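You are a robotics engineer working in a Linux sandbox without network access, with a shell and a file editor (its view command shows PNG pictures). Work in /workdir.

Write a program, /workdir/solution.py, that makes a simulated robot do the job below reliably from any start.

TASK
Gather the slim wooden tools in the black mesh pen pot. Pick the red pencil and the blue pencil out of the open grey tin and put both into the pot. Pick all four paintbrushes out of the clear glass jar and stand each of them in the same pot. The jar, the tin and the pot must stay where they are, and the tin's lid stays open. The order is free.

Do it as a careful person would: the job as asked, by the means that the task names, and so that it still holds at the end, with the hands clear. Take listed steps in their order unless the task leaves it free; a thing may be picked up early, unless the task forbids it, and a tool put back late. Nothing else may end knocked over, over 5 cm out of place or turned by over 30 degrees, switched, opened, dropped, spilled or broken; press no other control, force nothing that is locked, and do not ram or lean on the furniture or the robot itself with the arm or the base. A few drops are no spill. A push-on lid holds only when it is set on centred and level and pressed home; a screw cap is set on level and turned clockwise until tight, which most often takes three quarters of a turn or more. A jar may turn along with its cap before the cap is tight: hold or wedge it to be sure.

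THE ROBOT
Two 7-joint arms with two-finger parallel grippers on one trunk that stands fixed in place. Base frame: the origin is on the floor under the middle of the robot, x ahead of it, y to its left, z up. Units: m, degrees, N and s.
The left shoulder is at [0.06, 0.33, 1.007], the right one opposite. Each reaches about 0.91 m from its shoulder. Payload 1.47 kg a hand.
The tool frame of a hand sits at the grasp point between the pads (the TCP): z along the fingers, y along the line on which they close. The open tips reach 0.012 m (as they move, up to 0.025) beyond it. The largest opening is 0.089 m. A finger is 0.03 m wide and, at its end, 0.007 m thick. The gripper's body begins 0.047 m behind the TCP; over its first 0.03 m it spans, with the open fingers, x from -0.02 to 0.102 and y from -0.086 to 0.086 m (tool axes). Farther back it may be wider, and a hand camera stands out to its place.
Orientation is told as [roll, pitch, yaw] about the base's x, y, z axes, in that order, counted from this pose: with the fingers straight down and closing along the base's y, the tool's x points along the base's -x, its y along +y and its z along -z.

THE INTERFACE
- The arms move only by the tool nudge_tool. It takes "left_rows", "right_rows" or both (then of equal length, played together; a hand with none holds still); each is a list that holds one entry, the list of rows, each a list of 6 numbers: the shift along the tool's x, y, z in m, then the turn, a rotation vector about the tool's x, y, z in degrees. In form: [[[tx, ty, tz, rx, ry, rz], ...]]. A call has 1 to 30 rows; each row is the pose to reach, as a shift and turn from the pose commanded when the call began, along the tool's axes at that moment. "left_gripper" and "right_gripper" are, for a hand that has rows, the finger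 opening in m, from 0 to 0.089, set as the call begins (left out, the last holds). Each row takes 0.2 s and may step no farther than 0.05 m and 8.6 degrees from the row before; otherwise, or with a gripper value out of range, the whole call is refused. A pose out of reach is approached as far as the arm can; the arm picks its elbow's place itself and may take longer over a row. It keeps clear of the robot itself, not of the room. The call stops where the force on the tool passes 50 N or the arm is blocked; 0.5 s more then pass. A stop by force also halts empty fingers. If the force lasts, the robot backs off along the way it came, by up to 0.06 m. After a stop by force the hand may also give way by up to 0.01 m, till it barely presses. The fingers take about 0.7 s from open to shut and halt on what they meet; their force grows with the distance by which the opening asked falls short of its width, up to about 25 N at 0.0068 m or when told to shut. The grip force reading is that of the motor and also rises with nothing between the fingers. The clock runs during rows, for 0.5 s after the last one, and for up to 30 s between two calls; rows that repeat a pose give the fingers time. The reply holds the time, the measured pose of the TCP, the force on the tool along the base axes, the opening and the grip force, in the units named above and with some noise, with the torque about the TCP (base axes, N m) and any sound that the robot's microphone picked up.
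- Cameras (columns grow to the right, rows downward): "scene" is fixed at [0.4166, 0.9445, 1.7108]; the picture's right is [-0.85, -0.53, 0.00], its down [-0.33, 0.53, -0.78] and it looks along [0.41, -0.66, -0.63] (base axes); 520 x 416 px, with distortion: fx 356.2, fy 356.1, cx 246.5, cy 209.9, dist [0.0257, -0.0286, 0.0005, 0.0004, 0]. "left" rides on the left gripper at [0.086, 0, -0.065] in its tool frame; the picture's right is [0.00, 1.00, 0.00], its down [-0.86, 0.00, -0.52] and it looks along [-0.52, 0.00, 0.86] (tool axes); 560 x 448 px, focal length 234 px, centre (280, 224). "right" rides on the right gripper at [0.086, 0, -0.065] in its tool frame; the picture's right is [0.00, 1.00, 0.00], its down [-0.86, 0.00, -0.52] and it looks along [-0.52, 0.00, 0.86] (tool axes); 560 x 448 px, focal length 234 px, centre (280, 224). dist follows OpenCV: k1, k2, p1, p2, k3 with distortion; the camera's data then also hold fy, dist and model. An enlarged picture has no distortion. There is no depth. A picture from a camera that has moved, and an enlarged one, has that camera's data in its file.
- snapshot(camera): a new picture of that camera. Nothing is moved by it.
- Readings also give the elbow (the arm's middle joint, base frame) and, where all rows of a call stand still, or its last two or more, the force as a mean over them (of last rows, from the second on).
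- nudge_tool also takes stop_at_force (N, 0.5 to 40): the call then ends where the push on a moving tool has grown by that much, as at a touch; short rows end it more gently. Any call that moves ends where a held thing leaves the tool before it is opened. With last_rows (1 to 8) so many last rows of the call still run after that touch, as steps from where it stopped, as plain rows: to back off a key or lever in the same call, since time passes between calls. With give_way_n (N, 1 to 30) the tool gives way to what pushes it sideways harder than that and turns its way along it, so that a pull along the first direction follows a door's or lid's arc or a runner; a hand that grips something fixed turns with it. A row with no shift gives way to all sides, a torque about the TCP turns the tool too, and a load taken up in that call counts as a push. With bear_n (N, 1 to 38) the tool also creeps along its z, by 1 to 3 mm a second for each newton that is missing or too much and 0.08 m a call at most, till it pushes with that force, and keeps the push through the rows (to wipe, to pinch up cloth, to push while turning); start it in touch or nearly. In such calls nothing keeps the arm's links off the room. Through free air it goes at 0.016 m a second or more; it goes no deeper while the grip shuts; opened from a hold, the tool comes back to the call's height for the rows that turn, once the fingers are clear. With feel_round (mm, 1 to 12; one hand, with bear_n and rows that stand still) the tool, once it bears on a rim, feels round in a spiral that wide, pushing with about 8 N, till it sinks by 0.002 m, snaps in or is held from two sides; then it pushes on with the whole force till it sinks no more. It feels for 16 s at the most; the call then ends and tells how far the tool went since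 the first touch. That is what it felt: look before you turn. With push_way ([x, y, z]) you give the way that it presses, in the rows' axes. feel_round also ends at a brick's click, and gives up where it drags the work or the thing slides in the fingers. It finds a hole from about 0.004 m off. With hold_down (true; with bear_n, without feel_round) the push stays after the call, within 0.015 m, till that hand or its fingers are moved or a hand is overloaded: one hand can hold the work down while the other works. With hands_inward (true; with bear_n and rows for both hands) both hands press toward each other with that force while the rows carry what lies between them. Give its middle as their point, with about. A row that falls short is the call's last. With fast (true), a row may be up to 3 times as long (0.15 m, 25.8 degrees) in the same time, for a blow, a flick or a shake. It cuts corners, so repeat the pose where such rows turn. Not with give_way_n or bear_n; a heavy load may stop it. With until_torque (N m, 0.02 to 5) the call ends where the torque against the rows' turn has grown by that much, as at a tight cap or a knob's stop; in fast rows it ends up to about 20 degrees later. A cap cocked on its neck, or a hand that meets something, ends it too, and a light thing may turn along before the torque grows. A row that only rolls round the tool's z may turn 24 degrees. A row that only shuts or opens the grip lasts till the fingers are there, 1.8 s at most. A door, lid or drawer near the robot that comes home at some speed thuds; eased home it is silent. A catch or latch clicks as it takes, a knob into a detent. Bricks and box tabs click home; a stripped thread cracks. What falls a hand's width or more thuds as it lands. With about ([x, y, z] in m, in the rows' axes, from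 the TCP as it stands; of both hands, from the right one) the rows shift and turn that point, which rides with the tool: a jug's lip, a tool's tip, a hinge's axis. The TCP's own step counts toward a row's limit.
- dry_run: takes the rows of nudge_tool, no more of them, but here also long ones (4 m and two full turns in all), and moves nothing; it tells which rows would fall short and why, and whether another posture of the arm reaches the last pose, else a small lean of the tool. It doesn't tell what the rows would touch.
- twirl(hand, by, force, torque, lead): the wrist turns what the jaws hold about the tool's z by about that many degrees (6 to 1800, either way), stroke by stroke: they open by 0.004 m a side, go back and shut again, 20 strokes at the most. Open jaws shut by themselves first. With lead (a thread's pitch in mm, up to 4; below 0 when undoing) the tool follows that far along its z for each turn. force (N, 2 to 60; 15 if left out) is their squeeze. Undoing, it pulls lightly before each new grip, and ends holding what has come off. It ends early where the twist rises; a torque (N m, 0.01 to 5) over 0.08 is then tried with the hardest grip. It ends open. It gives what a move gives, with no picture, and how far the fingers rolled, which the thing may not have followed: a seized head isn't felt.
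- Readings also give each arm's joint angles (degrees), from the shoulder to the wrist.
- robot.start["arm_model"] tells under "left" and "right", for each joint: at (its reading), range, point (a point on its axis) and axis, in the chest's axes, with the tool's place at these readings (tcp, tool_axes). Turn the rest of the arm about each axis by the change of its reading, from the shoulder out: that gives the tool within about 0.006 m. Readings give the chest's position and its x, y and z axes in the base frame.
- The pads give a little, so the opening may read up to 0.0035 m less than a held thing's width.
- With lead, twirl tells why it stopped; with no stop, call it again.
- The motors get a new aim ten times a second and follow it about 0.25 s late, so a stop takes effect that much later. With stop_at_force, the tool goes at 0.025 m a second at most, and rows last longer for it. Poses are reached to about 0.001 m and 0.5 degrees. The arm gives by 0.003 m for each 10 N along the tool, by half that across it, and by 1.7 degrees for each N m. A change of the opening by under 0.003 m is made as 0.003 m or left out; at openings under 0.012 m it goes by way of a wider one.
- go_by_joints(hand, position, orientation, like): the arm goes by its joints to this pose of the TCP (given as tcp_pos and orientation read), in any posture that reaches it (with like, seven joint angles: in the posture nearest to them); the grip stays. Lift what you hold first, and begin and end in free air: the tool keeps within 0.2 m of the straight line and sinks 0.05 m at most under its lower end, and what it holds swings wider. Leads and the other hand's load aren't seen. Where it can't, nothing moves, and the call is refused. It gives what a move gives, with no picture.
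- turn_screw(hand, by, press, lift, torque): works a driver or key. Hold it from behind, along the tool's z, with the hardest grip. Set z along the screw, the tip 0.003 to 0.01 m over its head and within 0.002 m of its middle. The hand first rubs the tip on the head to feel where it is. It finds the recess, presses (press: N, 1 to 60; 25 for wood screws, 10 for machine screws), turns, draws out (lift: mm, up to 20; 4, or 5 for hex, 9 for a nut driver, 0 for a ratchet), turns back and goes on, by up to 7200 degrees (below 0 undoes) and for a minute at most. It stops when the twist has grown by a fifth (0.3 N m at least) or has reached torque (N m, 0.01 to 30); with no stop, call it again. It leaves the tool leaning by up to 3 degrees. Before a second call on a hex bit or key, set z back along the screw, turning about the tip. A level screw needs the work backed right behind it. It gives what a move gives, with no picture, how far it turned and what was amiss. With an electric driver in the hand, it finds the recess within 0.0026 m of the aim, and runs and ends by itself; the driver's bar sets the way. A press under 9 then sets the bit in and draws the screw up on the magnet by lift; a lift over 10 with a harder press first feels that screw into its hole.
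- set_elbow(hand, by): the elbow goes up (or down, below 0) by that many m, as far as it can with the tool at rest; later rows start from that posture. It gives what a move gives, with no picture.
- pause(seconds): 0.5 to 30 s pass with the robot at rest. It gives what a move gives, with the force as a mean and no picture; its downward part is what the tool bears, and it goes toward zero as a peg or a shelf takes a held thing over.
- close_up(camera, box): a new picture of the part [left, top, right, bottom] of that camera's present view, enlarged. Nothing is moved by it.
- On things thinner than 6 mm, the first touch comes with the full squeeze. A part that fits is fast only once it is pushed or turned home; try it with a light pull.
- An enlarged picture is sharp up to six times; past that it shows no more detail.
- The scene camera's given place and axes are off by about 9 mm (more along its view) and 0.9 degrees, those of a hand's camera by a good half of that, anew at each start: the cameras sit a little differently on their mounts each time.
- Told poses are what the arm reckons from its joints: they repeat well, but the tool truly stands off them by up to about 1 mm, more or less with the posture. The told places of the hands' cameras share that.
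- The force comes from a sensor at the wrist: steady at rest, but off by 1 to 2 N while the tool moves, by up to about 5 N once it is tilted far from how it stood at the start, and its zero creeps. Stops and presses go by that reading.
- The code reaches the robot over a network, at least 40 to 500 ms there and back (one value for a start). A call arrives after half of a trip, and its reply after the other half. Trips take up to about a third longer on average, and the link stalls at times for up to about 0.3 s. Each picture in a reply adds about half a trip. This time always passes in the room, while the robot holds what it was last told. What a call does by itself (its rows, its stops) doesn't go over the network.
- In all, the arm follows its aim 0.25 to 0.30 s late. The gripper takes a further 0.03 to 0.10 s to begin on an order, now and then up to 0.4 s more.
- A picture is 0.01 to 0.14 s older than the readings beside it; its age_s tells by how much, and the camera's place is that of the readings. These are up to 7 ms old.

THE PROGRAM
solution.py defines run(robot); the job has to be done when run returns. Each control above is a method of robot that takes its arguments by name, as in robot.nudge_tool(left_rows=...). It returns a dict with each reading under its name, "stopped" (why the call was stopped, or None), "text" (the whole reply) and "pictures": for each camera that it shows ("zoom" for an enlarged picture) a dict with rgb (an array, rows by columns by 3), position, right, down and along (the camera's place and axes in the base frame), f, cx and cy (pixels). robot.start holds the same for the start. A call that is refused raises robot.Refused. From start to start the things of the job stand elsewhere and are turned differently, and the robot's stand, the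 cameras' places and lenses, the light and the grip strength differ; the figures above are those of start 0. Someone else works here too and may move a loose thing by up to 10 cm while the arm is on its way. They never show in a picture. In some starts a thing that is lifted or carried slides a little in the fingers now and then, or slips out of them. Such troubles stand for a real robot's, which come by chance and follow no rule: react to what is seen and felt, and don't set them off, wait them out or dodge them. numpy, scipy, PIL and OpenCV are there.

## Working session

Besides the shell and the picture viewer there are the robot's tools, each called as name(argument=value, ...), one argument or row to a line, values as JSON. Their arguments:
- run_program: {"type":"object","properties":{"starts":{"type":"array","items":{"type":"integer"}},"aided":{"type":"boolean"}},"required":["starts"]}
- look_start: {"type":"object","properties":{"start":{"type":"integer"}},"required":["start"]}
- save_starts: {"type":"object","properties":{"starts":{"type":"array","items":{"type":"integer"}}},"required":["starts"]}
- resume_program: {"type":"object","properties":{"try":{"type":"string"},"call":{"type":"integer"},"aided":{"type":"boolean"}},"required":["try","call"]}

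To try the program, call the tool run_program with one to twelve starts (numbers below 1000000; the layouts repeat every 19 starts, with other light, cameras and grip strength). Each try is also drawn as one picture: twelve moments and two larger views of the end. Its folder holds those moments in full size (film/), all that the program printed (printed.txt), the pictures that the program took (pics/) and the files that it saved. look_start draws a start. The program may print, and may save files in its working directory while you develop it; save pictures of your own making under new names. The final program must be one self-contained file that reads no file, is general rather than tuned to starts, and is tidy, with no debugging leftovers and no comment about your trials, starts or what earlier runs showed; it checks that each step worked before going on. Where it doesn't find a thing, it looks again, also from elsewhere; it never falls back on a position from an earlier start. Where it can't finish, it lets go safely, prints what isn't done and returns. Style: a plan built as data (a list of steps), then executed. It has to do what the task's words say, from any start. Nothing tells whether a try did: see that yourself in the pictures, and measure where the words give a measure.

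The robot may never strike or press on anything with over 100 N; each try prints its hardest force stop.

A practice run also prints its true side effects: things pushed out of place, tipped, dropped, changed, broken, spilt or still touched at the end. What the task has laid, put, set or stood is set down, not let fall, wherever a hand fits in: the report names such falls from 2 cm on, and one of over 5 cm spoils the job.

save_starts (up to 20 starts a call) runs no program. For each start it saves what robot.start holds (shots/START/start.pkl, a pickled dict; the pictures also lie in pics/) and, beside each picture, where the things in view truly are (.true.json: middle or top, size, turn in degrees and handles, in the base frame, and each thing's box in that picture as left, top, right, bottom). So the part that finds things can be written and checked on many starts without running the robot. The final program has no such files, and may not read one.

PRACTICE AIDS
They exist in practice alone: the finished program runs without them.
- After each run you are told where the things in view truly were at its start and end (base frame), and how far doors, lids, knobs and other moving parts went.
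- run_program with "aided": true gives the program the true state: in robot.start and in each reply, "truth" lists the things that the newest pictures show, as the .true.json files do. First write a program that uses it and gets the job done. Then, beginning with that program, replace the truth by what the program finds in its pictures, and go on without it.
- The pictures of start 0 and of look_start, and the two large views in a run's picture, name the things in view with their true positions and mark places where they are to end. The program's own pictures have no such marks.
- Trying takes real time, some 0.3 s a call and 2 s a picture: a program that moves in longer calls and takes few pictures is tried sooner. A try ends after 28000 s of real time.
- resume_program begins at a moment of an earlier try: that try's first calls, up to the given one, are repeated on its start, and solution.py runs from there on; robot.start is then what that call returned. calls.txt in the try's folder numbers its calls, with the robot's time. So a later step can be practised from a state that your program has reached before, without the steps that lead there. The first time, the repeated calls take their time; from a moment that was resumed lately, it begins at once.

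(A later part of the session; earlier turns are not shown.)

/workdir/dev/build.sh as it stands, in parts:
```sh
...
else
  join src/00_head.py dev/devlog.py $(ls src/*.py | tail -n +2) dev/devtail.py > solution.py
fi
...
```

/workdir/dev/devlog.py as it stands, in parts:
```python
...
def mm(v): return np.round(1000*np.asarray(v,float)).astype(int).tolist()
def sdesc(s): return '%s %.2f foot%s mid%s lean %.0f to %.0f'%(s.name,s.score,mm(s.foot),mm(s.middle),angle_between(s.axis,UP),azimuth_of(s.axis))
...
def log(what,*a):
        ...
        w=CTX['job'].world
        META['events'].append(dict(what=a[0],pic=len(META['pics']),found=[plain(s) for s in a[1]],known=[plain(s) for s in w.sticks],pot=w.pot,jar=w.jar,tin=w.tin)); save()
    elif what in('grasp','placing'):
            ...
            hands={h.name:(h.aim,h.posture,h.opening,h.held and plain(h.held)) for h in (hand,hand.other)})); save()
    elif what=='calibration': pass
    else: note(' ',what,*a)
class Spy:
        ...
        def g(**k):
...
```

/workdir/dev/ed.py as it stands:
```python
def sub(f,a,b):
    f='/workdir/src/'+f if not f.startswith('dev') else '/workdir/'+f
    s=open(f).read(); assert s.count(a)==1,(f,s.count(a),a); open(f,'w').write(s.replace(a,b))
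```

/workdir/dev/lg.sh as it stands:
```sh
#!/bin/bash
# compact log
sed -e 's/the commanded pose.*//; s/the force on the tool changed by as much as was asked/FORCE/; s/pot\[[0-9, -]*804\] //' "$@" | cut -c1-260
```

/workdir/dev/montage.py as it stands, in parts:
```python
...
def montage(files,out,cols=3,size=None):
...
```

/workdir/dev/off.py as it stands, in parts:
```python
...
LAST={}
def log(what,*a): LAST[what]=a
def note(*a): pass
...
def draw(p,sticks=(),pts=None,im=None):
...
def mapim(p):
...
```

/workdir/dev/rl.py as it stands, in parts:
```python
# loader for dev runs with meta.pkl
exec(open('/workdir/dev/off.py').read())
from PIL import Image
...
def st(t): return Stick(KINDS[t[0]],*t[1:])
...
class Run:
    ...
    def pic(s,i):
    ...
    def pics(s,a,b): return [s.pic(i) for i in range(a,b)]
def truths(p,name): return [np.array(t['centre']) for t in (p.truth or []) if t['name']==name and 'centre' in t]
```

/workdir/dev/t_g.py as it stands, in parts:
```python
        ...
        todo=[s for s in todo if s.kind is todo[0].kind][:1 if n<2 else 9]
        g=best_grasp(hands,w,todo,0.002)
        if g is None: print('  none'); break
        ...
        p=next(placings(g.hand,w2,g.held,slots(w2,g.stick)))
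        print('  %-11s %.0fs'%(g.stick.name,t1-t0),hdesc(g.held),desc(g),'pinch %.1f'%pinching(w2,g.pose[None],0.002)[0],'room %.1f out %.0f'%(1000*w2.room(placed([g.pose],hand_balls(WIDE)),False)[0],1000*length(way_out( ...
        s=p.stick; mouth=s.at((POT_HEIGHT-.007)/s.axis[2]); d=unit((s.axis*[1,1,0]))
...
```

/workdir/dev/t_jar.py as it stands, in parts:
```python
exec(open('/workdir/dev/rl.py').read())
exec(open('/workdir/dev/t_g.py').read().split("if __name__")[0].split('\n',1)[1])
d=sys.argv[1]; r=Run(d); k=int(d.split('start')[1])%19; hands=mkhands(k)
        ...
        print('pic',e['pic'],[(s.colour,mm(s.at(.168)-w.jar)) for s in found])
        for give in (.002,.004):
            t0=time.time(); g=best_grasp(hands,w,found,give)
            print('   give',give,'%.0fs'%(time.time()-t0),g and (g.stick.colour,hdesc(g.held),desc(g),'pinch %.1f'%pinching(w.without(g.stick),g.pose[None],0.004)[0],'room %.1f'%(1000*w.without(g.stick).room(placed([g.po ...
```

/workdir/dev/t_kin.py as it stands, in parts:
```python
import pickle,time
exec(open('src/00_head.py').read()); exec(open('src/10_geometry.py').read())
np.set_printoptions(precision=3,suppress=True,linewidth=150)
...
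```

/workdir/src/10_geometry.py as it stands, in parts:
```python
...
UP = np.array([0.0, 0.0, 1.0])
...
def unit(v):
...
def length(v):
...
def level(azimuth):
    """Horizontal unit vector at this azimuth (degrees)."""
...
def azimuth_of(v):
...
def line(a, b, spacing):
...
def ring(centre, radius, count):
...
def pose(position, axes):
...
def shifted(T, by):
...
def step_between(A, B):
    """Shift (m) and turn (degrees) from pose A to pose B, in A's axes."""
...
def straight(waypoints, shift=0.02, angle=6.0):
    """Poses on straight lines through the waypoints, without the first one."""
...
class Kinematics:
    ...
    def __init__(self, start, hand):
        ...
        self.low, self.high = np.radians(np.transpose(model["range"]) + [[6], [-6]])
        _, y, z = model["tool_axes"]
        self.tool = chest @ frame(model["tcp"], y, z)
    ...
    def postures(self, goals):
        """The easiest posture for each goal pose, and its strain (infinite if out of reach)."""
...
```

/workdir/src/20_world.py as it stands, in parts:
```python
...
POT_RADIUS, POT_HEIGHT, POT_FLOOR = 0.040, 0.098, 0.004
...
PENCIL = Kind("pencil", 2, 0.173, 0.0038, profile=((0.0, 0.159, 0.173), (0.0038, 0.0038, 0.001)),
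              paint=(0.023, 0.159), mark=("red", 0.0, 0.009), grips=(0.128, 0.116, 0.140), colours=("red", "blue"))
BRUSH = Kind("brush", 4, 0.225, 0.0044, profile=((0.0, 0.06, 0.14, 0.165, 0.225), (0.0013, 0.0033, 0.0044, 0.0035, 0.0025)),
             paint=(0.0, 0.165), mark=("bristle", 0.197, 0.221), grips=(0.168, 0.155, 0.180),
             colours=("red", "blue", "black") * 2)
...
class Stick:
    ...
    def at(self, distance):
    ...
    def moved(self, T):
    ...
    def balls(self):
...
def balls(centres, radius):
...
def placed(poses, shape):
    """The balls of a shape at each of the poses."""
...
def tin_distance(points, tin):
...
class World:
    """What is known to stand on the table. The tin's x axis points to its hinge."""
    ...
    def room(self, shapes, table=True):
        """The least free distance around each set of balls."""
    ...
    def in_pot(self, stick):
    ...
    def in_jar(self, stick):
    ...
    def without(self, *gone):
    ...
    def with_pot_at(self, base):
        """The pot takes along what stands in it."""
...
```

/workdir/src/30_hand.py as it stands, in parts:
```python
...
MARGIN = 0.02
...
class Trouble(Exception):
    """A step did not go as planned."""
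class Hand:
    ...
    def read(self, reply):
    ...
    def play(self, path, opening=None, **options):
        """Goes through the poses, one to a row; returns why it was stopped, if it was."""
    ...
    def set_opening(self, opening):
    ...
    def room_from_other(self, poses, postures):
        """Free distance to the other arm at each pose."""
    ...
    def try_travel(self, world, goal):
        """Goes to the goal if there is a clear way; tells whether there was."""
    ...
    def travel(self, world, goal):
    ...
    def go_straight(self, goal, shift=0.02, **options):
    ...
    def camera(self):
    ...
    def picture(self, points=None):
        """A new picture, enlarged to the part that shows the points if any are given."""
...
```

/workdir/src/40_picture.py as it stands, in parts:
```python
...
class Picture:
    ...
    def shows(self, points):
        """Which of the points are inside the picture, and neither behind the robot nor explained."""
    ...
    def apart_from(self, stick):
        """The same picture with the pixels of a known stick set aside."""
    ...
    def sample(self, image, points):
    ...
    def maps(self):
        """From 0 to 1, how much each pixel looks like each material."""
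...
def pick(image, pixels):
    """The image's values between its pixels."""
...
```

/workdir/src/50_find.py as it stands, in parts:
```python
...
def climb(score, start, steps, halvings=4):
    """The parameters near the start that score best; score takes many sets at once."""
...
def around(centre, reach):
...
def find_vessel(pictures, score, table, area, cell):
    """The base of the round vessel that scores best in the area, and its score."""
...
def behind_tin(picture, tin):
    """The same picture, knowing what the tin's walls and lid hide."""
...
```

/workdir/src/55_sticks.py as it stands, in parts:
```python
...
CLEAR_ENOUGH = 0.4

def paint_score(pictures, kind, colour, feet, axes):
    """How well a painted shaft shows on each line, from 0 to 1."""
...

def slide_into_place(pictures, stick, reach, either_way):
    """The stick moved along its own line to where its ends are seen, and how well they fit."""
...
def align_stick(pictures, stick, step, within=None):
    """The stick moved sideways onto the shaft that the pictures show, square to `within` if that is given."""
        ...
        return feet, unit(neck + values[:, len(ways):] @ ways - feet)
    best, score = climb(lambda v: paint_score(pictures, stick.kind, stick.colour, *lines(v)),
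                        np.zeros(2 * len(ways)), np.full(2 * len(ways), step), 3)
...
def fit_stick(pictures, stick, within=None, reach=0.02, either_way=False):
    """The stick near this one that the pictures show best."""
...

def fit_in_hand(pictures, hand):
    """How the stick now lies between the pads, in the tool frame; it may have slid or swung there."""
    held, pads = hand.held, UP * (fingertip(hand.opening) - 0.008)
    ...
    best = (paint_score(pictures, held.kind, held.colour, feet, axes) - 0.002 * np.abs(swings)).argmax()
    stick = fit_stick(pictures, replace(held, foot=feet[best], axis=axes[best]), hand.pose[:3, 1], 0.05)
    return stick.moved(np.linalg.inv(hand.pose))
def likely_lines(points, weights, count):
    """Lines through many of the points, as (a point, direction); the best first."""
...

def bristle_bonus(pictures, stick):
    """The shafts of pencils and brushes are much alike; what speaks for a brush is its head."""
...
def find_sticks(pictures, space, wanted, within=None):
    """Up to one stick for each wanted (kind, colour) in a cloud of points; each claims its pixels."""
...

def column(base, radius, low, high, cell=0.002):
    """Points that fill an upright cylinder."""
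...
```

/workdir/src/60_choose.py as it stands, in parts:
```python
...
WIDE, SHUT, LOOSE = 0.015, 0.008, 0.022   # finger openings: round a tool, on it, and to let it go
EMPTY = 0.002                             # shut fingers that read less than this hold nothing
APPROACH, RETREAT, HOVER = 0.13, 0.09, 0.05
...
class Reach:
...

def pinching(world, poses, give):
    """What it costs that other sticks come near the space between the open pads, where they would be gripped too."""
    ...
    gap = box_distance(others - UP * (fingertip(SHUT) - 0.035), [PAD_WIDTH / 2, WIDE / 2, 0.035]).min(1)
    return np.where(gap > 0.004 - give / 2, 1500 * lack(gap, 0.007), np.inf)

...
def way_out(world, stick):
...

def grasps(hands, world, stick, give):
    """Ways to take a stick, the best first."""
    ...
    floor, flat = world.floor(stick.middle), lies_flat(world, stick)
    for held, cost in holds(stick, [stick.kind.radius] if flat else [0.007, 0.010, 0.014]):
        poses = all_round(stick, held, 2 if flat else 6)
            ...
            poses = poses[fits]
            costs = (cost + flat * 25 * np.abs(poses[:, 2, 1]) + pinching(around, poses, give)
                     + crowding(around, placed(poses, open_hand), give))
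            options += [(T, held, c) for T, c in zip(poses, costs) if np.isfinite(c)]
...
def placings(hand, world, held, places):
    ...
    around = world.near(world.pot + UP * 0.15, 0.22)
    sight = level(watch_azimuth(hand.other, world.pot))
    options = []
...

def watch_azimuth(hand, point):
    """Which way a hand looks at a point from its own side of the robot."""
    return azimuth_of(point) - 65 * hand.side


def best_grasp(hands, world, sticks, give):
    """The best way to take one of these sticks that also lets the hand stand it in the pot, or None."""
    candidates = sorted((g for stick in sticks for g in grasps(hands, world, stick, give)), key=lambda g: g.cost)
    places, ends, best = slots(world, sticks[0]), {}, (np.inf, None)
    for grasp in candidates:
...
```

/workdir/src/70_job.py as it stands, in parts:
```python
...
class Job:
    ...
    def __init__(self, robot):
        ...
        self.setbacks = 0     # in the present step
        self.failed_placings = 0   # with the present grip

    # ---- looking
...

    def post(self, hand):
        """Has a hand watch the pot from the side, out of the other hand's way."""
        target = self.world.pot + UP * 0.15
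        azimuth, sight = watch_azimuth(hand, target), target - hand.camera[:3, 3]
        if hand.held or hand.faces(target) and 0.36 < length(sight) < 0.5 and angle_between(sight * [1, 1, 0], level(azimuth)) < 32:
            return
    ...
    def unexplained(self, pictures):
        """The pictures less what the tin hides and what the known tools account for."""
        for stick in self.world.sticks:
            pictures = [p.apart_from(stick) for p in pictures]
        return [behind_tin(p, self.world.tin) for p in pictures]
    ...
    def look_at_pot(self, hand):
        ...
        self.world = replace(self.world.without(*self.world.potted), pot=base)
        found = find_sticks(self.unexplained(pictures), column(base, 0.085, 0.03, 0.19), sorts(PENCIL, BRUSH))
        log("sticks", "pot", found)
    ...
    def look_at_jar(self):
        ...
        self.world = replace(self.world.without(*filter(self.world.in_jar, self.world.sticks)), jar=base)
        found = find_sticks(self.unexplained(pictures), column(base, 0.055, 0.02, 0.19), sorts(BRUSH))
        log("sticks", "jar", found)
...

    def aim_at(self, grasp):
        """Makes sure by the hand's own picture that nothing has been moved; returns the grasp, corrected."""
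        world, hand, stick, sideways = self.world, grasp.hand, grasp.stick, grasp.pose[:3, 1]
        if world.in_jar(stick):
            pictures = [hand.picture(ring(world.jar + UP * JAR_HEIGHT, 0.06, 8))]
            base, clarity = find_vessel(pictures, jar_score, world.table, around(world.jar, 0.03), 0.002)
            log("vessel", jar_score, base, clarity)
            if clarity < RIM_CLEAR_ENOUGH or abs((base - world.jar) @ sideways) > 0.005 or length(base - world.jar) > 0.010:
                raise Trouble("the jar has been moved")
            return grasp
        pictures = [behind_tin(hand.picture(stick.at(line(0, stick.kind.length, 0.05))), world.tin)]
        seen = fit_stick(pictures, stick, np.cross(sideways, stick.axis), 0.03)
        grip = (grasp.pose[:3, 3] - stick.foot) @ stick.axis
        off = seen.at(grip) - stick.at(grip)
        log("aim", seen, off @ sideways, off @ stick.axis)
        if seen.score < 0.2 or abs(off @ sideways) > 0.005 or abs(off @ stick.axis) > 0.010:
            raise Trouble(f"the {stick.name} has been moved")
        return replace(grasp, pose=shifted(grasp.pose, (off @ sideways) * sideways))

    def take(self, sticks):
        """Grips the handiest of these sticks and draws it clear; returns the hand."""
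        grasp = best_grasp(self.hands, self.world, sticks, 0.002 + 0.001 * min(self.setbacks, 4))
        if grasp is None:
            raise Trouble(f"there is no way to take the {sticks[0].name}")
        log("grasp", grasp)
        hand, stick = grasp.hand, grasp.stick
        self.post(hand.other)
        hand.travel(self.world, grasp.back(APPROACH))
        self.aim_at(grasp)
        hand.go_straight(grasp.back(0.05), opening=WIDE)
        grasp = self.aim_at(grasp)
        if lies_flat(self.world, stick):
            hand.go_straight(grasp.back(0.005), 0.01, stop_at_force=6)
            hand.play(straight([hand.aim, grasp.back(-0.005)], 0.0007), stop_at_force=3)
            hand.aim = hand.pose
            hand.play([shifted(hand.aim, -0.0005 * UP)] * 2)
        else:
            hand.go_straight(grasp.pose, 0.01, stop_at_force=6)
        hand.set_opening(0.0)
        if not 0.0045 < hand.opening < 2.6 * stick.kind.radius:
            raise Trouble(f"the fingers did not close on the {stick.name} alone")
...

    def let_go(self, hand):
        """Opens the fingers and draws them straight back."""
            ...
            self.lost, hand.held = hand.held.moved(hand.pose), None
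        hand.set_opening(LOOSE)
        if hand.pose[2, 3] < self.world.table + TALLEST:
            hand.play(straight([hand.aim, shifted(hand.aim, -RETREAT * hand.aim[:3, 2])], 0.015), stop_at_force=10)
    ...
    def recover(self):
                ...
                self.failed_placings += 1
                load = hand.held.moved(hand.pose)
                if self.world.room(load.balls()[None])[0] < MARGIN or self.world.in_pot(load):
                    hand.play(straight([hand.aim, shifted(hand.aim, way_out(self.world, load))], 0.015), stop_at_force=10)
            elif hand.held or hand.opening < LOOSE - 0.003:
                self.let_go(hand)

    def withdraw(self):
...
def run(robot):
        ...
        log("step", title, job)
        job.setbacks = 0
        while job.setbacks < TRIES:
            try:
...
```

```bash
cd /workdir && python3 - <<'EOF'
exec(open('/workdir/dev/ed.py').read())
sub('10_geometry.py','''        _, y, z = model''','''        self.low[3] = np.radians(26)   # the arm never stretches out fully
        _, y, z = model''')
# choosing
sub('60_choose.py','''def pinching(world, poses, give):''','''def pinching(world, poses):''')
sub('60_choose.py','gap > 0.004 - give / 2','gap > 0.0015')
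sub('60_choose.py','def grasps(hands, world, stick, give):','def grasps(hands, world, stick):')
sub('60_choose.py','[0.007, 0.010, 0.014]','[0.005, 0.007, 0.010, 0.014]')
sub('60_choose.py','''pinching(around, poses, give)
                     + crowding(around, placed(poses, open_hand), give))''','''pinching(around, poses)
                     + crowding(around, placed(poses, open_hand), 0.004))''')
sub('60_choose.py','''def best_grasp(hands, world, sticks, give):
    """The best way to take one of these sticks that also lets the hand stand it in the pot, or None."""
    candidates = sorted((g for stick in sticks for g in grasps(hands, world, stick, give)), key=lambda g: g.cost)
''','''def best_grasp(hands, world, sticks, tried):
    """The best way to take one of these sticks that also lets the hand stand it in the pot, or None.

    Poses like those that were tried in vain cost more."""
    def repeats(grasp):
        return sum(length(step_between(T, grasp.pose) / np.repeat([0.01, 20], 3)) < 1 for T in tried)

    candidates = [replace(g, cost=g.cost + 2 * repeats(g)) for stick in sticks for g in grasps(hands, world, stick)]
    candidates.sort(key=lambda g: g.cost)
''')
sub('60_choose.py','''def watch_azimuth(hand, point):
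    """Which way a hand looks at a point from its own side of the robot."""
    return azimuth_of(point) - 65 * hand.side
''','''def watch_azimuth(hand, world):
    """Which way a hand looks at the pot from its own side of the robot, past the tin's lid."""
    for aside in (65, 55, 45, 35):
        azimuth = azimuth_of(world.pot) - aside * hand.side
        sight = line(world.pot + UP * POT_HEIGHT, world.pot + UP * 0.36 - 0.34 * level(azimuth), 0.005)
        if tin_distance(sight, world.tin).min() > 0.025:
            break
    return azimuth
''')
sub('60_choose.py','watch_azimuth(hand.other, world.pot)','watch_azimuth(hand.other, world)')
# sticks
sub('55_sticks.py','''def fit_in_hand(pictures, hand):
    """How the stick now lies between the pads, in the tool frame; it may have slid or swung there."""''','''def fit_in_hand(pictures, hand, slide):
    """How the stick now lies between the pads, in the tool frame; it may have swung there, and slid this far."""''')
sub('55_sticks.py','hand.pose[:3, 1], 0.05)','hand.pose[:3, 1], slide)')
# job
sub('70_job.py','watch_azimuth(hand, target), target','watch_azimuth(hand, self.world), target')
sub('70_job.py','level(azimuth)) < 32:','level(azimuth)) < 18:')
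sub('70_job.py','''    def post(self, hand):''','''    def bring(self, hand, goal, *onward):
        """Takes a hand to the goal, and the other one away if it is in the way there or of the poses after it."""
        poses = [goal, *onward]
        crowded = hand.room_from_other(poses, hand.kinematics.postures(poses)[0]).min() < MARGIN
        if crowded or not hand.try_travel(self.world, goal):
            self.park(hand.other)
            hand.travel(self.world, goal)

    def post(self, hand):''')
s=open('/workdir/src/70_job.py').read()
a=s.index('    def aim_at('); b=s.index('    def let_go(')
s=s[:a]+'''    def aim_at(self, grasp):
        """Makes sure by the hand's own picture that the stick has not been moved; returns the grasp, corrected."""
        world, hand, stick, sideways = self.world, grasp.hand, grasp.stick, grasp.pose[:3, 1]
        pictures = [behind_tin(hand.picture(stick.at(line(0, stick.kind.length, 0.05))), world.tin)]
        seen = align_stick(pictures, stick, 0.002, np.cross(sideways, stick.axis))
        grip = (grasp.pose[:3, 3] - stick.foot) @ stick.axis
        off = (seen.at(grip) - stick.at(grip)) @ sideways
        log("aim", seen, off, 0)
        if seen.score > 0.3 and abs(off) < 0.005:
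            return replace(grasp, pose=shifted(grasp.pose, off * sideways))
        if world.in_jar(stick):   # seen from its end a brush shows poorly, but the jar's rim then shows well
            base, clarity = find_vessel(pictures, jar_score, world.table, around(world.jar, 0.03), 0.002)
            log("vessel", jar_score, base, clarity)
            if clarity > RIM_CLEAR_ENOUGH and length(base - world.jar) < 0.006:
                return grasp
        raise Trouble(f"the {stick.name} has been moved")

    def take(self, sticks):
        """Grips the handiest of these sticks and draws it clear; returns the hand."""
        grasp = best_grasp(self.hands, self.world, sticks, self.tried)
        if grasp is None:
            raise Trouble(f"there is no way to take the {sticks[0].name}")
        log("grasp", grasp)
        hand, stick, lift = grasp.hand, grasp.stick, way_out(self.world, grasp.stick)
        self.tried.append(grasp.pose)
        self.post(hand.other)
        self.bring(hand, grasp.back(APPROACH), grasp.pose, shifted(grasp.pose, lift))
        self.aim_at(grasp)
        hand.go_straight(grasp.back(0.05), opening=WIDE)
        grasp = self.aim_at(grasp)
        if lies_flat(self.world, stick):
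            hand.go_straight(grasp.back(0.005), 0.01, stop_at_force=6)
            hand.play(straight([hand.aim, grasp.back(-0.005)], 0.0007), stop_at_force=3)
            hand.aim = hand.pose
            hand.play([shifted(hand.aim, -0.0005 * UP)] * 2)
        else:
            hand.go_straight(grasp.pose, 0.01, stop_at_force=6)
        hand.set_opening(0.0)
        if not 1.1 * stick.kind.radius < hand.opening < 2.6 * stick.kind.radius:
            raise Trouble(f"the fingers did not close on the {stick.name} alone")
        hand.held, self.world, self.failed_placings = grasp.held, self.world.without(stick), 0
        self.way_back = shifted(hand.aim, lift)
        hand.go_straight(self.way_back, 0.015)
        self.way_back = None
        return hand

    # ---- standing it in the pot

    def check_load(self, hand, slide):
        """Measures where the pot stands and how the held stick lies in the fingers."""
        world, load = self.world, hand.held.moved(hand.pose)
        points = np.vstack([outline(world.pot, 0.07, POT_HEIGHT), ring(load.top, 0.03, 4), ring(load.foot, 0.05, 4)])
        pictures = [behind_tin(eye.picture(points), world.tin) for eye in (hand.other, hand)]
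        base, clarity = find_vessel(pictures, pot_score, world.table, around(world.pot, 0.11), 0.003)
        held = fit_in_hand(pictures[:1], hand, slide)
        log("load", hand, held, base, clarity)
        if clarity < RIM_CLEAR_ENOUGH / 2 or held.score < CLEAR_ENOUGH:
            raise Trouble("the pot and the held tool are not both seen")
        self.world, hand.held = world.with_pot_at(base), held

    def place(self, hand):
        """Lowers the held stick into the pot until it stands there, and lets go."""
        places = slots(self.world, hand.held)[6 * self.failed_placings:]
        planned = next(placings(hand, self.world, hand.held, places), None)
        if planned is None:
            raise Trouble(f"there is no way to stand the {hand.held.name} in the pot")
        log("placing", planned)
        pot = self.world.pot
        self.bring(hand, planned.over_rim(HOVER), planned.pose, planned.back(RETREAT))
        self.post(hand.other)
        self.way_back = hand.aim
        for slide, lower_to in ((0.05, lambda reach: reach.over_rim(0.012)), (0.015, lambda reach: reach.pose)):
            self.check_load(hand, slide)
            if length(self.world.pot - pot) > 0.012 or length(hand.held.foot - planned.held.foot) > 0.025:
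                raise Trouble("the pot or the held tool has moved")
            goal = lower_to(planned.corrected(hand.held, self.world.pot - pot))
            hand.play(straight([hand.aim, goal], 0.01) + [goal], stop_at_force=4)
            if hand.opening < EMPTY:
                raise Trouble(f"the {hand.held.name} slipped out")
        self.check_load(hand, 0.0)
        stick = hand.held.moved(hand.pose)
        if not self.world.in_pot(stick) or stick.foot[2] > self.world.table + POT_FLOOR + 0.018:
            raise Trouble(f"the {stick.name} did not go down into the pot")
        self.let_go(hand)
        self.look_at_pot(hand)

'''+s[b:]
open('/workdir/src/70_job.py','w').write(s)
sub('70_job.py','''        hand.set_opening(LOOSE)
''','''        self.way_back = None
        hand.set_opening(LOOSE)
''')
sub('70_job.py','''                load = hand.held.moved(hand.pose)
                if self.world.room(load.balls()[None])[0] < MARGIN or self.world.in_pot(load):
                    hand.play(straight([hand.aim, shifted(hand.aim, way_out(self.world, load))], 0.015), stop_at_force=10)
            elif hand.held or hand.opening < LOOSE - 0.003:
                self.let_go(hand)
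''','''                if self.way_back is not None:
                    hand.play(straight([hand.aim, self.way_back], 0.015), stop_at_force=10)
                    self.way_back = None
            elif hand.held or hand.opening < LOOSE - 0.003:
                self.let_go(hand)
''')
sub('70_job.py','''        self.failed_placings = 0   # with the present grip
''','''        self.tried = []       # the grasp poses of the present step
        self.failed_placings = 0   # with the present grip
        self.way_back = None  # where a held tool that is in a vessel is clear of it
''')
sub('70_job.py','        job.setbacks = 0\n','        job.setbacks, job.tried = 0, []\n')
sub('dev/t_jar.py',"for give in (.002,.004):","for give in ([],):")
sub('dev/t_jar.py',"g.pose[None],0.004)","g.pose[None])")
sub('dev/t_g.py',"g.pose[None],0.002)","g.pose[None])")
sub('dev/t_g.py',"todo,0.002)","todo,[])")
EOF
python3 dev/t_jar.py runs/011_start5 52 94 102 & python3 - <<'EOF'
exec(open('/workdir/dev/rl.py').read())
a=Run('runs/011_start5')
e=[e for e in a.events if e['what']=='pot' and e['pic']>90][0]; print(e['pic'])
P=a.pics(e['pic']-4,e['pic']); S=[st(t) for t in e['found']]
montage([draw(p,S) for p in P[:3]]+[mapim(p) for p in P[:3]],'dev/m.png',3)
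EOF
wait
```

```text
98
pic 52 [('red', [25, 15, 178]), ('red', [9, -24, 180]), ('blue', [26, 4, 180]), ('black', [20, -17, 180])]
   give [] 11s ('red', 'grip 168 slant 0 way -1 depth 5', 'r c=5.3 head 54 down -3 q=[-14, 17, 0, 128, 110, 80, 36]', 'pinch 0.0', 'room 5.1')
pic 94 [('blue', [24, -9, 180]), ('black', [18, -17, 180])]
   give [] 8s ('black', 'grip 168 slant 12 way -1 depth 2', 'r c=9.3 head 61 down 9 q=[-12, 16, -1, 121, 95, 72, 48]', 'pinch 3.5', 'room 6.3')
pic 102 [('black', [19, -18, 180]), ('blue', [25, -11, 180])]
   give [] 7s ('black', 'grip 168 slant 0 way -1 depth 5', 'r c=9.5 head 60 down -3 q=[-17, 22, 2, 121, 103, 82, 40]', 'pinch 4.4', 'room 5.1')
```

View /workdir/dev/m.png

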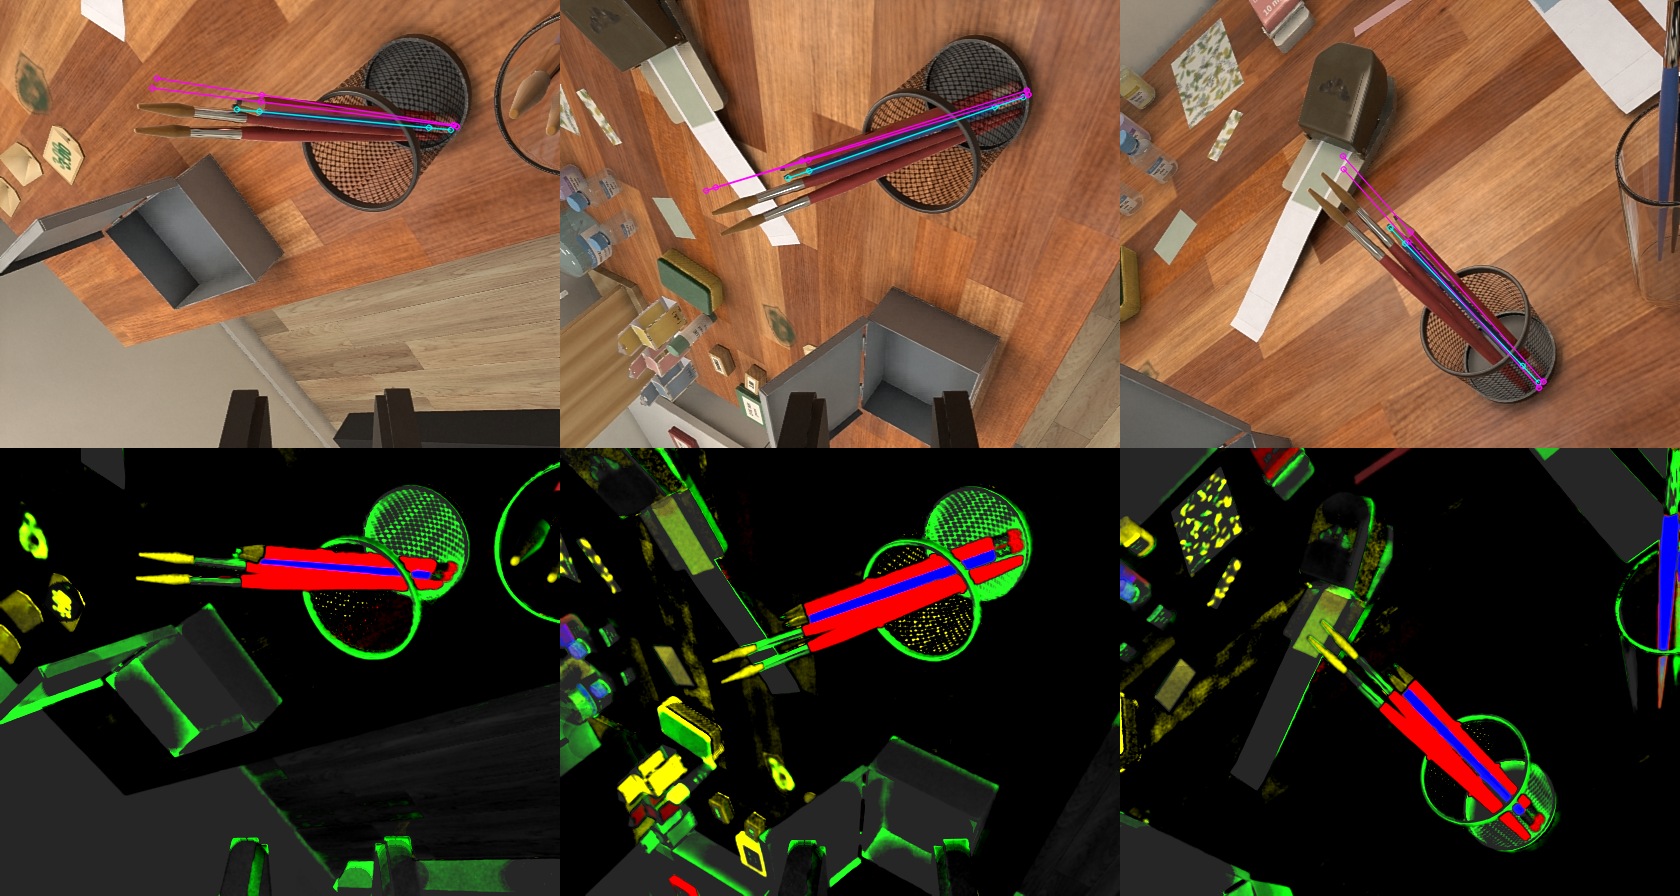

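```bash
cd /workdir && cat > dev/bench.py <<'EOF'
# usage: bench.py what part/parts variant runs...
exec(open('/workdir/dev/rl.py').read())
def tr_of(p): return [(k,c) for k,n in(('pencil','pencil'),('brush','art brush')) for c in truths(p,n)]
def cases(d,what):
    r=Run(d); seen=set(); last=0
    for e in r.events:
        a,last=last,e['pic']
        if e['what']!=what: continue
        b=e['pic']; M=r.meta['pics']
        if 'n' in e: a=b-e['n']
        else:
            a=max(a,b-4)
            while M[a]['opening']<0.016 or M[a]['step']!=M[b-1]['step'] or (M[a]['hand']!=M[b-2]['hand']): a+=1
        base=e['pot'] if what=='pot' else None
        pics=r.pics(a,b)
        T={}
        for p in pics:
            for k,c in tr_of(p):
                if all(length(c-x)>0.003 for x in [v[1] for v in T.values()]): T[len(T)]=(k,c)
        base=e[what]
        tr=[(k,c) for k,c in T.values() if length((c-base)[:2])<0.045 and c[2]>.85]
        key=(len(tr),pics[0].hand.name,round(azimuth_of(pics[0].told[:3,2])/10))
        if key in seen: continue
        seen.add(key)
        known=[st(t) for t in e['known']]
        w=World(r.table,e['pot'],e['jar'],e['tin'],tuple(known))
        for s in known: pics=[p.apart_from(s) for p in pics]
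        yield e,w,[behind_tin(p,w.tin) for p in pics],tr
def judge(found,tr):
    left=list(tr); good=[]; bad=[]
    for s in found:
        c=[(length(np.cross(c-s.foot,s.axis))+0.3*abs((s.middle-c)@s.axis),i) for i,(k,c) in enumerate(left) if k==s.kind.name]
        if c and min(c)[0]<0.007: good.append((s,min(c)[0])); left.pop(min(c)[1])
        else: bad.append(s)
    return good,bad,left
if __name__=='__main__':
    what=sys.argv[1]; part,parts=map(int,sys.argv[2].split('/'))
    exec(open(sys.argv[3]).read())
    G=[];B=0;Mi=0;N=0;t=0
    for d in sys.argv[4:][part::parts]:
        for e,w,pics,tr in cases(d,what):
            t0=time.time()
            found=detect(what,pics,w); t+=time.time()-t0
            good,bad,miss=judge(found,tr); G+=good; B+=len(bad); Mi+=len(miss); N+=1
            if bad or miss: print(d[5:],e['pic'],len(pics),'true',len(tr),'miss',[k for k,_ in miss],'bad',['%s %.2f'%(s.name,s.score) for s in bad])
    sc=np.array([s.score for s,_ in G]); er=np.array([x for _,x in G])*1000
    print('looks',N,'good',len(G),'bad',B,'miss',Mi,'err mean %.1f p90 %.1f'%(er.mean(),np.percentile(er,90)),'score min %.2f p5 %.2f'%(sc.min(),np.percentile(sc,5)),'t %.1f'%(t/N))
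EOF
cat > dev/v0.py <<'EOF'
def detect(what,pics,w):
    if what=='pot': return list(filter(w.in_pot,find_sticks(pics,column(w.pot,0.085,0.03,0.19),sorts(PENCIL,BRUSH))))
    return list(filter(w.in_jar,find_sticks(pics,column(w.jar,0.055,0.02,0.19),sorts(BRUSH))))
EOF
cat > dev/b.sh <<'EOF'
#!/bin/bash
cd /workdir; w=$1; v=$2; shift 2
OMP_NUM_THREADS=1 python3 dev/bench.py $w 0/2 $v "$@" > /tmp/a.txt 2>&1 &  OMP_NUM_THREADS=1 python3 dev/bench.py $w 1/2 $v "$@" > /tmp/b.txt 2>&1; wait; cat /tmp/a.txt /tmp/b.txt
EOF
chmod +x dev/b.sh
python3 - <<'EOF'
exec(open('/workdir/dev/ed.py').read())
sub('dev/devlog.py',"META['events'].append(dict(what=a[0],pic=len(META['pics']),","META['events'].append(dict(what=a[0],pic=len(META['pics']),n=CTX.get('n'),")
sub('dev/devlog.py',"    elif what=='calibration': pass","    elif what=='looked': CTX['n']=len(a[0])\n    elif what=='calibration': pass")
sub('70_job.py','''        for stick in self.world.sticks:
            pictures = [p.apart''','''        log("looked", pictures)
        for stick in self.world.sticks:
            pictures = [p.apart''')
EOF
time dev/b.sh pot dev/v0.py runs/010_* runs/011_*
```

```text
011_start10 181 4 true 5 miss ['pencil'] bad ['blue pencil 0.88', 'blue brush 0.77']
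011_start5 98 4 true 4 miss ['pencil', 'brush', 'brush'] bad ['red brush 0.77', 'red brush 0.69']
011_start5 106 4 true 4 miss ['pencil', 'brush'] bad ['red pencil 0.98', 'red brush 0.75']
011_start5 181 4 true 5 miss ['pencil'] bad ['red pencil 0.96']
looks 24 good 51 bad 7 miss 7 err mean 1.9 p90 2.8 score min 0.50 p5 0.70 t 1.6
010_start1 64 4 true 3 miss ['pencil'] bad ['blue pencil 0.96']
010_start1 84 4 true 4 miss ['pencil'] bad ['blue pencil 0.96']
010_start1 120 4 true 6 miss ['pencil'] bad ['blue pencil 0.96']
011_start9 82 4 true 3 miss ['pencil'] bad ['red pencil 0.92', 'red brush 0.75']
011_start9 116 4 true 4 miss ['pencil'] bad ['red pencil 0.93', 'red brush 0.78']
looks 28 good 69 bad 7 miss 5 err mean 1.9 p90 3.7 score min 0.70 p5 0.82 t 1.8
real	1m4.562s
user	1m52.698s
sys	0m2.026s
```

```bash
cd /workdir && cp src/55_sticks.py /tmp/55_old.py && python3 - <<'EOF'
exec(open('/workdir/dev/ed.py').read())
s=open('/workdir/src/55_sticks.py').read()
a=s.index('def paint_score'); b=s.index('def slide_into_place')
s=s[:a]+'''def stripe_score(pictures, material, stations, radii, feet, axes):
    """How well a stripe of a material shows at these stations on each line, from 0 to 1."""
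    radius = radii[:, None]
    points = feet[:, None] + stations[:, None] * axes[:, None]
    total, weight = 0.0, 0.0
    for p in pictures:
        pixels, step = sideways(p, points, axes[:, None])
        edge = radius + 0.001 + 1.5 * p.range / p.f
        left, right, *inside = (pick(p.maps[material], pixels + step * offset)
                                for offset in (-edge, edge, -0.6 * radius, 0.0, 0.6 * radius))
        ridge = np.mean(inside, 0) - WA * np.minimum(left, right) - WB * (left + right)   # it may have one neighbour
        side_on = length(np.cross(unit(points - p.camera[:3, 3]), axes[:, None]))
        share = p.shows(points) * side_on * radii / radii.sum()
        total, weight = total + (ridge * share).sum(1), weight + share.sum(1)
    return total / np.maximum(weight, 0.3 * min(len(pictures), 3))


WA, WB, WH = 0.4, 0.3, 0.4
def paint_score(pictures, kind, colour, feet, axes):
    stations = np.linspace(kind.paint[0] + 0.004, kind.paint[1] - 0.004, 24)
    return stripe_score(pictures, colour, stations, np.interp(stations, *kind.profile), feet, axes)


def head_score(pictures, feet, axes):
    material, begin, end = BRUSH.mark
    return stripe_score(pictures, material, np.linspace(begin + 0.002, end - 0.002, 6), np.linspace(0.0035, 0.002, 6), feet, axes)


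def stick_score(pictures, kind, colour, feet, axes):
    """The shafts of pencils and brushes are much alike, and run together in a bunch; the heads stand apart."""
    paint = paint_score(pictures, kind, colour, feet, axes)
    return paint + WH * head_score(pictures, feet, axes) if kind is BRUSH else paint


'''+s[b:]
s=s.replace("climb(lambda v: paint_score(","climb(lambda v: stick_score(")
a=s.index('def bristle_bonus'); b=s.index('def column(')
s=s[:a]+'''def cloud(pictures, space, material):
    """The points of a space at which the pictures agree best that there is this material, and their votes."""
    seen = np.array([p.sample(p.maps[material], space) for p in pictures])
    some = seen.sum(0) > 0.6 * min(2, len(pictures))
    space, seen = space[some], seen[:, some]
    shown = np.array([p.shows(space) for p in pictures])
    votes = (seen * shown).sum(0) / np.maximum(shown.sum(0), min(2, len(pictures)))
    likely = votes > max(0.45, np.sort(votes)[-4000:].min(initial=1))
    return space[likely], votes[likely]


def pencil_guesses(pictures, space, colour):
    points, votes = cloud(pictures, space, colour)
    return [Stick(PENCIL, colour, centre - way * PENCIL.length / 2, way) for centre, way in likely_lines(points, votes ** 3, 2)]


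def brush_guesses(pictures, space, colour):
    """Brushes on the best of many lines from something like a handle to something like bristles."""
    chance, ends = np.random.default_rng(0), []
    for material in (colour, "bristle"):
        points, votes = cloud(pictures, space, material)
        if not len(points):
            return []
        ends.append(points[chance.choice(len(points), 30000, p=votes ** 6 / (votes ** 6).sum())])
    handles, heads = ends
    apart = np.flatnonzero(np.abs(length(heads - handles) - 0.13) < 0.06)[:1500]
    if not len(apart):
        return []
    axes = unit(heads - handles)[apart]
    feet = heads[apart] - np.mean(BRUSH.mark[1:]) * axes
    best = np.argsort(-stick_score(pictures, BRUSH, colour, feet, axes))[:2]
    return [Stick(BRUSH, colour, feet[i], axes[i]) for i in best]


def find_sticks(pictures, space, wanted, within=None):
    """Up to one stick for each wanted (kind, colour) in a space; each claims its pixels, the brushes first."""
    found = []
    for kind, guesses, reach in ((BRUSH, brush_guesses, 0.02), (PENCIL, pencil_guesses, 0.09)):
        colours = [colour for sort, colour in wanted if sort is kind]
        while colours:
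            fits = [fit_stick(pictures, guess, within, reach, kind is PENCIL)
                    for colour in dict.fromkeys(colours) for guess in guesses(pictures, space, colour)]
            best = max(filter(lambda stick: convincing(pictures, stick), fits), key=lambda stick: stick.score, default=None)
            if best is None:
                break
            found.append(best)
            colours.remove(best.colour)
            pictures = [p.apart_from(best) for p in pictures]
    return found


def convincing(pictures, stick):
    line = stick.foot[None], stick.axis[None]
    paint, head = paint_score(pictures, stick.kind, stick.colour, *line)[0], head_score(pictures, *line)[0]
    STATS.append((stick, paint, head))
    return paint > CLEAR_ENOUGH and (stick.kind is PENCIL or head > 0.3)
STATS = []


'''+s[b:]
open('/workdir/src/55_sticks.py','w').write(s)
EOF
cat > dev/v0.py <<'EOF'
def detect(what,pics,w):
    if what=='pot': return list(filter(w.in_pot,find_sticks(pics,column(w.pot,0.11,0.03,0.22),sorts(PENCIL,BRUSH))))
    return list(filter(w.in_jar,find_sticks(pics,column(w.jar,0.065,0.02,0.24),sorts(BRUSH))))
EOF
sed -i "s/bad',\['%s %.2f'%(s.name,s.score) for s in bad\]/bad',['%s %.2f h%.2f'%(s.name,*[(p,h) for x,p,h in STATS if x is s][0]) for s in bad]/; s/'t %.1f'%(t\/N))/'t %.1f'%(t\/N),'paint,head mins',np.sort([[(p,h) for x,p,h in STATS if x is s][0] for s,_ in G if s.kind is BRUSH],0)[:4].T.round(2).tolist())/" dev/bench.py
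time dev/b.sh pot dev/v0.py runs/010_* runs/011_*;  dev/b.sh jar dev/v0.py runs/010_* runs/011_*
```

```text
/workdir/src/10_geometry.py:9: RuntimeWarning: invalid value encountered in divide
  return v / np.linalg.norm(v, axis=-1, keepdims=True)
011_start10 165 4 true 4 miss ['pencil'] bad ['blue pencil 0.96 h0.00']
011_start5 98 4 true 4 miss ['pencil'] bad ['blue pencil 0.95 h-0.16']
011_start5 181 4 true 5 miss ['pencil'] bad ['blue pencil 0.96 h0.07']
looks 24 good 55 bad 3 miss 3 err mean 1.9 p90 2.9 score min 0.42 p5 0.81 t 2.2 paint,head mins [[0.55, 0.56, 0.68, 0.69], [0.37, 0.38, 0.39, 0.43]]
010_start1 80 4 true 4 miss ['pencil'] bad ['blue pencil 0.96 h0.01']
010_start1 84 4 true 4 miss ['pencil'] bad ['blue pencil 0.96 h-0.04']
010_start1 104 4 true 5 miss ['pencil'] bad ['blue pencil 0.96 h-0.00']
011_start13 184 4 true 4 miss ['pencil'] bad ['blue pencil 0.96 h-0.10']
011_start13 188 4 true 4 miss ['pencil'] bad ['blue pencil 0.96 h-0.00']
011_start13 211 4 true 4 miss ['pencil'] bad ['red pencil 0.95 h-0.08']
011_start9 82 4 true 3 miss ['pencil'] bad ['red pencil 0.94 h0.00']
011_start9 116 4 true 4 miss ['pencil'] bad ['red pencil 0.94 h0.01']
looks 28 good 66 bad 8 miss 8 err mean 1.8 p90 3.4 score min 0.88 p5 0.90 t 2.1 paint,head mins [[0.64, 0.68, 0.69, 0.7], [0.39, 0.45, 0.52, 0.54]]
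/workdir/src/10_geometry.py:9: RuntimeWarning: invalid value encountered in divide
  return v / np.linalg.norm(v, axis=-1, keepdims=True)
looks 15 good 42 bad 0 miss 0 err mean 1.5 p90 2.5 score min 0.85 p5 0.87 t 1.8 paint,head mins [[0.66, 0.67, 0.67, 0.67], [0.41, 0.42, 0.45, 0.46]]
looks 21 good 60 bad 0 miss 0 err mean 1.3 p90 2.0 score min 0.89 p5 0.92 t 1.8 paint,head mins [[0.69, 0.69, 0.7, 0.71], [0.41, 0.45, 0.45, 0.46]]
real	1m11.810s
user	2m16.529s
sys	0m1.005s
```

```bash
cd /workdir && python3 - <<'EOF'
exec(open('/workdir/dev/ed.py').read())
sub('55_sticks.py','unit(heads - handles)[apart]','unit(heads[apart] - handles[apart])')
EOF
cat > /tmp/x.py <<'EOF'
exec(open('/workdir/dev/bench.py').read().split("if __name__")[0]); exec(open('/workdir/dev/v0.py').read())
for d,k in (('010_start1',80),('011_start13',211),('011_start9',82),('011_start5',98)):
    for e,w,pics,tr in cases('runs/'+d,'pot'):
        if e['pic']==k:
            f=detect('pot',pics,w); print(d,[mm(c) for n,c in tr if n=='pencil'])
            for s in f:
                if s.kind is PENCIL: print('  ',sdesc(s))
EOF
python3 /tmp/x.py
```

```text
010_start1 [[570, 103, 876], [566, 109, 877]]
   red pencil 0.92 foot[523, 86, 807] mid[566, 108, 878] lean 34 to 27
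   blue pencil 0.96 foot[522, 78, 812] mid[566, 101, 882] lean 35 to 27
011_start13 [[563, -94, 876], [563, -101, 876]]
   blue pencil 0.94 foot[512, -93, 806] mid[562, -93, 876] lean 35 to -0
   red pencil 0.95 foot[510, -104, 812] mid[558, -102, 883] lean 34 to 2
011_start9 [[591, -179, 876], [590, -186, 876]]
   blue pencil 0.91 foot[542, -176, 805] mid[591, -178, 876] lean 35 to -3
   red pencil 0.94 foot[541, -180, 797] mid[592, -182, 867] lean 36 to -2
011_start5 [[650, -64, 876], [652, -71, 877]]
   red pencil 0.92 foot[604, -82, 804] mid[652, -69, 876] lean 34 to 15
   blue pencil 0.95 foot[603, -70, 799] mid[652, -57, 869] lean 36 to 14
```

```bash
cd /workdir && python3 - <<'EOF'
exec(open('/workdir/dev/ed.py').read())
sub('55_sticks.py','WA, WB, WH = 0.4, 0.3, 0.4\n','')
sub('55_sticks.py','WA *','0.4 *'); sub('55_sticks.py','WB *','0.3 *'); sub('55_sticks.py','WH *','0.4 *')
sub('55_sticks.py','''    line = stick.foot[None], stick.axis[None]
    paint, head = paint_score(pictures, stick.kind, stick.colour, *line)[0], head_score(pictures, *line)[0]
    STATS.append((stick, paint, head))
    return paint > CLEAR_ENOUGH and (stick.kind is PENCIL or head > 0.3)
STATS = []
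''','''    feet, axes = stick.foot[None], stick.axis[None]
    paint, head = paint_score(pictures, stick.kind, stick.colour, feet, axes)[0], head_score(pictures, feet, axes)[0]
    log("fit", stick, paint, head)
    return paint > CLEAR_ENOUGH and (stick.kind is PENCIL or head > 0.25)
''')
sub('dev/off.py',"def log(what,*a): LAST[what]=a","STATS=[]\ndef log(what,*a):\n    LAST[what]=a\n    if what=='fit': STATS.append(a)")
sub('dev/devlog.py',"    elif what=='calibration': pass","    elif what in('calibration','fit'): pass")
sub('70_job.py','column(base, 0.085, 0.03, 0.19)','column(base, 0.11, 0.03, 0.22)')
sub('70_job.py','column(base, 0.055, 0.02, 0.19)','column(base, 0.065, 0.02, 0.24)')
EOF
grep -n -A22 'pot_score \[694' runs/011_start10/log.txt | head -40 | grep -E 'seen|grasp|aim|truth' | dev/lg.sh | cut -c1-200
cat > /tmp/x.py <<'EOF'
exec(open('/workdir/dev/rl.py').read())
r=Run('runs/011_start10')
for e in r.events:
    if e['what']=='around':
        pics=r.pics(e['pic']-4,e['pic']); print(e['pic'],[(p.hand.name,round(p.range,2)) for p in pics])
        for s in [st(t) for t in e['known']]: pics=[p.apart_from(s) for p in pics]
        pics=[behind_tin(p,e['tin']) for p in pics]
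        t0=time.time(); STATS.clear()
        f=find_sticks(pics,column(np.r_[.6,0,r.table],.22,.004,.13,.0025),sorts(BRUSH,PENCIL))
        print('%.0fs'%(time.time()-t0),[sdesc(s) for s in f],[mm(c) for c in truths(pics[0],'art brush')])
        print(sorted([(round(p,2),round(h,2),s.name) for s,p,h in STATS])[::-1][:8])
EOF
python3 /tmp/x.py
```

```text
277-  seen in pot blue pencil 0.85 foot[658, 135, 804] mid[708, 127, 874] lean 35 to -9
278-      truth brush[574, 62, 804]108 brush[642, -224, 926]87 brush[647, -207, 926]90 brush[640, -197, 924]95 pencil[709, 125, 876]57 pencil[588, 270, 806]0 jar[625, -210, 875]0 pot[694, 132, 849]0 t
286-  seen in jar red brush 1.12 foot[617, -202, 813] mid[639, -198, 923] lean 12 to 9
287-  seen in jar black brush 0.88 foot[636, -216, 814] mid[642, -224, 926] lean 5 to -54
288-  seen in jar blue brush 0.93 foot[638, -205, 813] mid[646, -207, 925] lean 4 to -18
289-      truth brush[574, 62, 804]108 brush[642, -224, 926]87 brush[647, -207, 926]90 brush[640, -197, 924]95 pencil[709, 125, 876]57 pencil[588, 270, 806]0 jar[625, -210, 875]0 tin[622, 270, 829]0 p
298-  seen in around red brush 0.75 foot[572, 175, 803] mid[573, 63, 801] lean 91 to -90
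334-  seen in pot red brush 1.07 foot[658, 137, 804] mid[723, 142, 896] lean 35 to 4
335-  seen in pot blue pencil 0.84 foot[659, 132, 804] mid[708, 126, 875] lean 35 to -6
336-      truth brush[723, 141, 897]84 brush[642, -224, 926]87 brush[647, -207, 926]90 brush[640, -197, 924]95 pencil[709, 125, 876]57 pencil[588, 271, 806]0 jar[625, -210, 875]0 pot[694, 132, 849]0 t
347-  seen in jar red brush 1.13 foot[617, -202, 812] mid[639, -198, 923] lean 11 to 9
348-  seen in jar black brush 0.87 foot[636, -216, 814] mid[642, -224, 926] lean 5 to -57
117 [('left', np.float64(0.65)), ('left', np.float64(0.28)), ('left', np.float64(0.28)), ('left', np.float64(0.28))]
1s ['red pencil 0.81 foot[573, 171, 803] mid[573, 85, 801] lean 91 to -90'] [[574, 62, 804], [642, -224, 926], [647, -207, 926], [640, -197, 924]]
[(np.float64(0.81), np.float64(0.14), 'red pencil'), (np.float64(0.81), np.float64(0.14), 'red pencil'), (np.float64(0.8), np.float64(0.21), 'red brush'), (np.float64(0.8), np.float64(0.21), 'red brush'), (np.float64(0.1), np.float64(0.05), 'black brush'), (np.float64(0.08), np.float64(0.0), 'black brush')]
121 [('left', np.float64(0.28)), ('left', np.float64(0.28)), ('left', np.float64(0.28)), ('right', np.float64(0.36))]
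1s ['red brush 1.04 foot[572, 175, 801] mid[573, 63, 804] lean 89 to -90'] [[574, 62, 804], [642, -224, 926], [647, -207, 926], [640, -197, 924]]
[(np.float64(0.88), np.float64(0.42), 'red brush'), (np.float64(0.88), np.float64(0.42), 'red brush'), (np.float64(0.05), np.float64(0.16), 'black brush'), (np.float64(0.02), np.float64(0.29), 'black brush')]
```

```bash
cd /workdir && cat > /tmp/x.py <<'EOF'
exec(open('/workdir/dev/rl.py').read())
r=Run('runs/011_start10'); r0=Run('runs/010_start0')
P=[r.pic(115),r.pic(118),r0.pic(92)]
montage([p.rgb for p in P]+[mapim(p) for p in P],'dev/m.png',3)
for p in P[:2]:
    h=np.array([[.574,-.036,.804],[.60,-.036,.80]]); v=p.sample(p.logs-p.hand.cast,h); print(v, v@[-1,2,-1],p.f)
EOF
python3 /tmp/x.py
```

```text
[[-0.735  -1.537  -2.685 ]
 [-0.5767 -1.5765 -2.3838]] [ 0.3461 -0.1924] 233.5
[[-0.9121 -1.7007 -2.9202]
 [-0.6887 -1.6867 -2.5321]] [ 0.4309 -0.1527] 348.6
```

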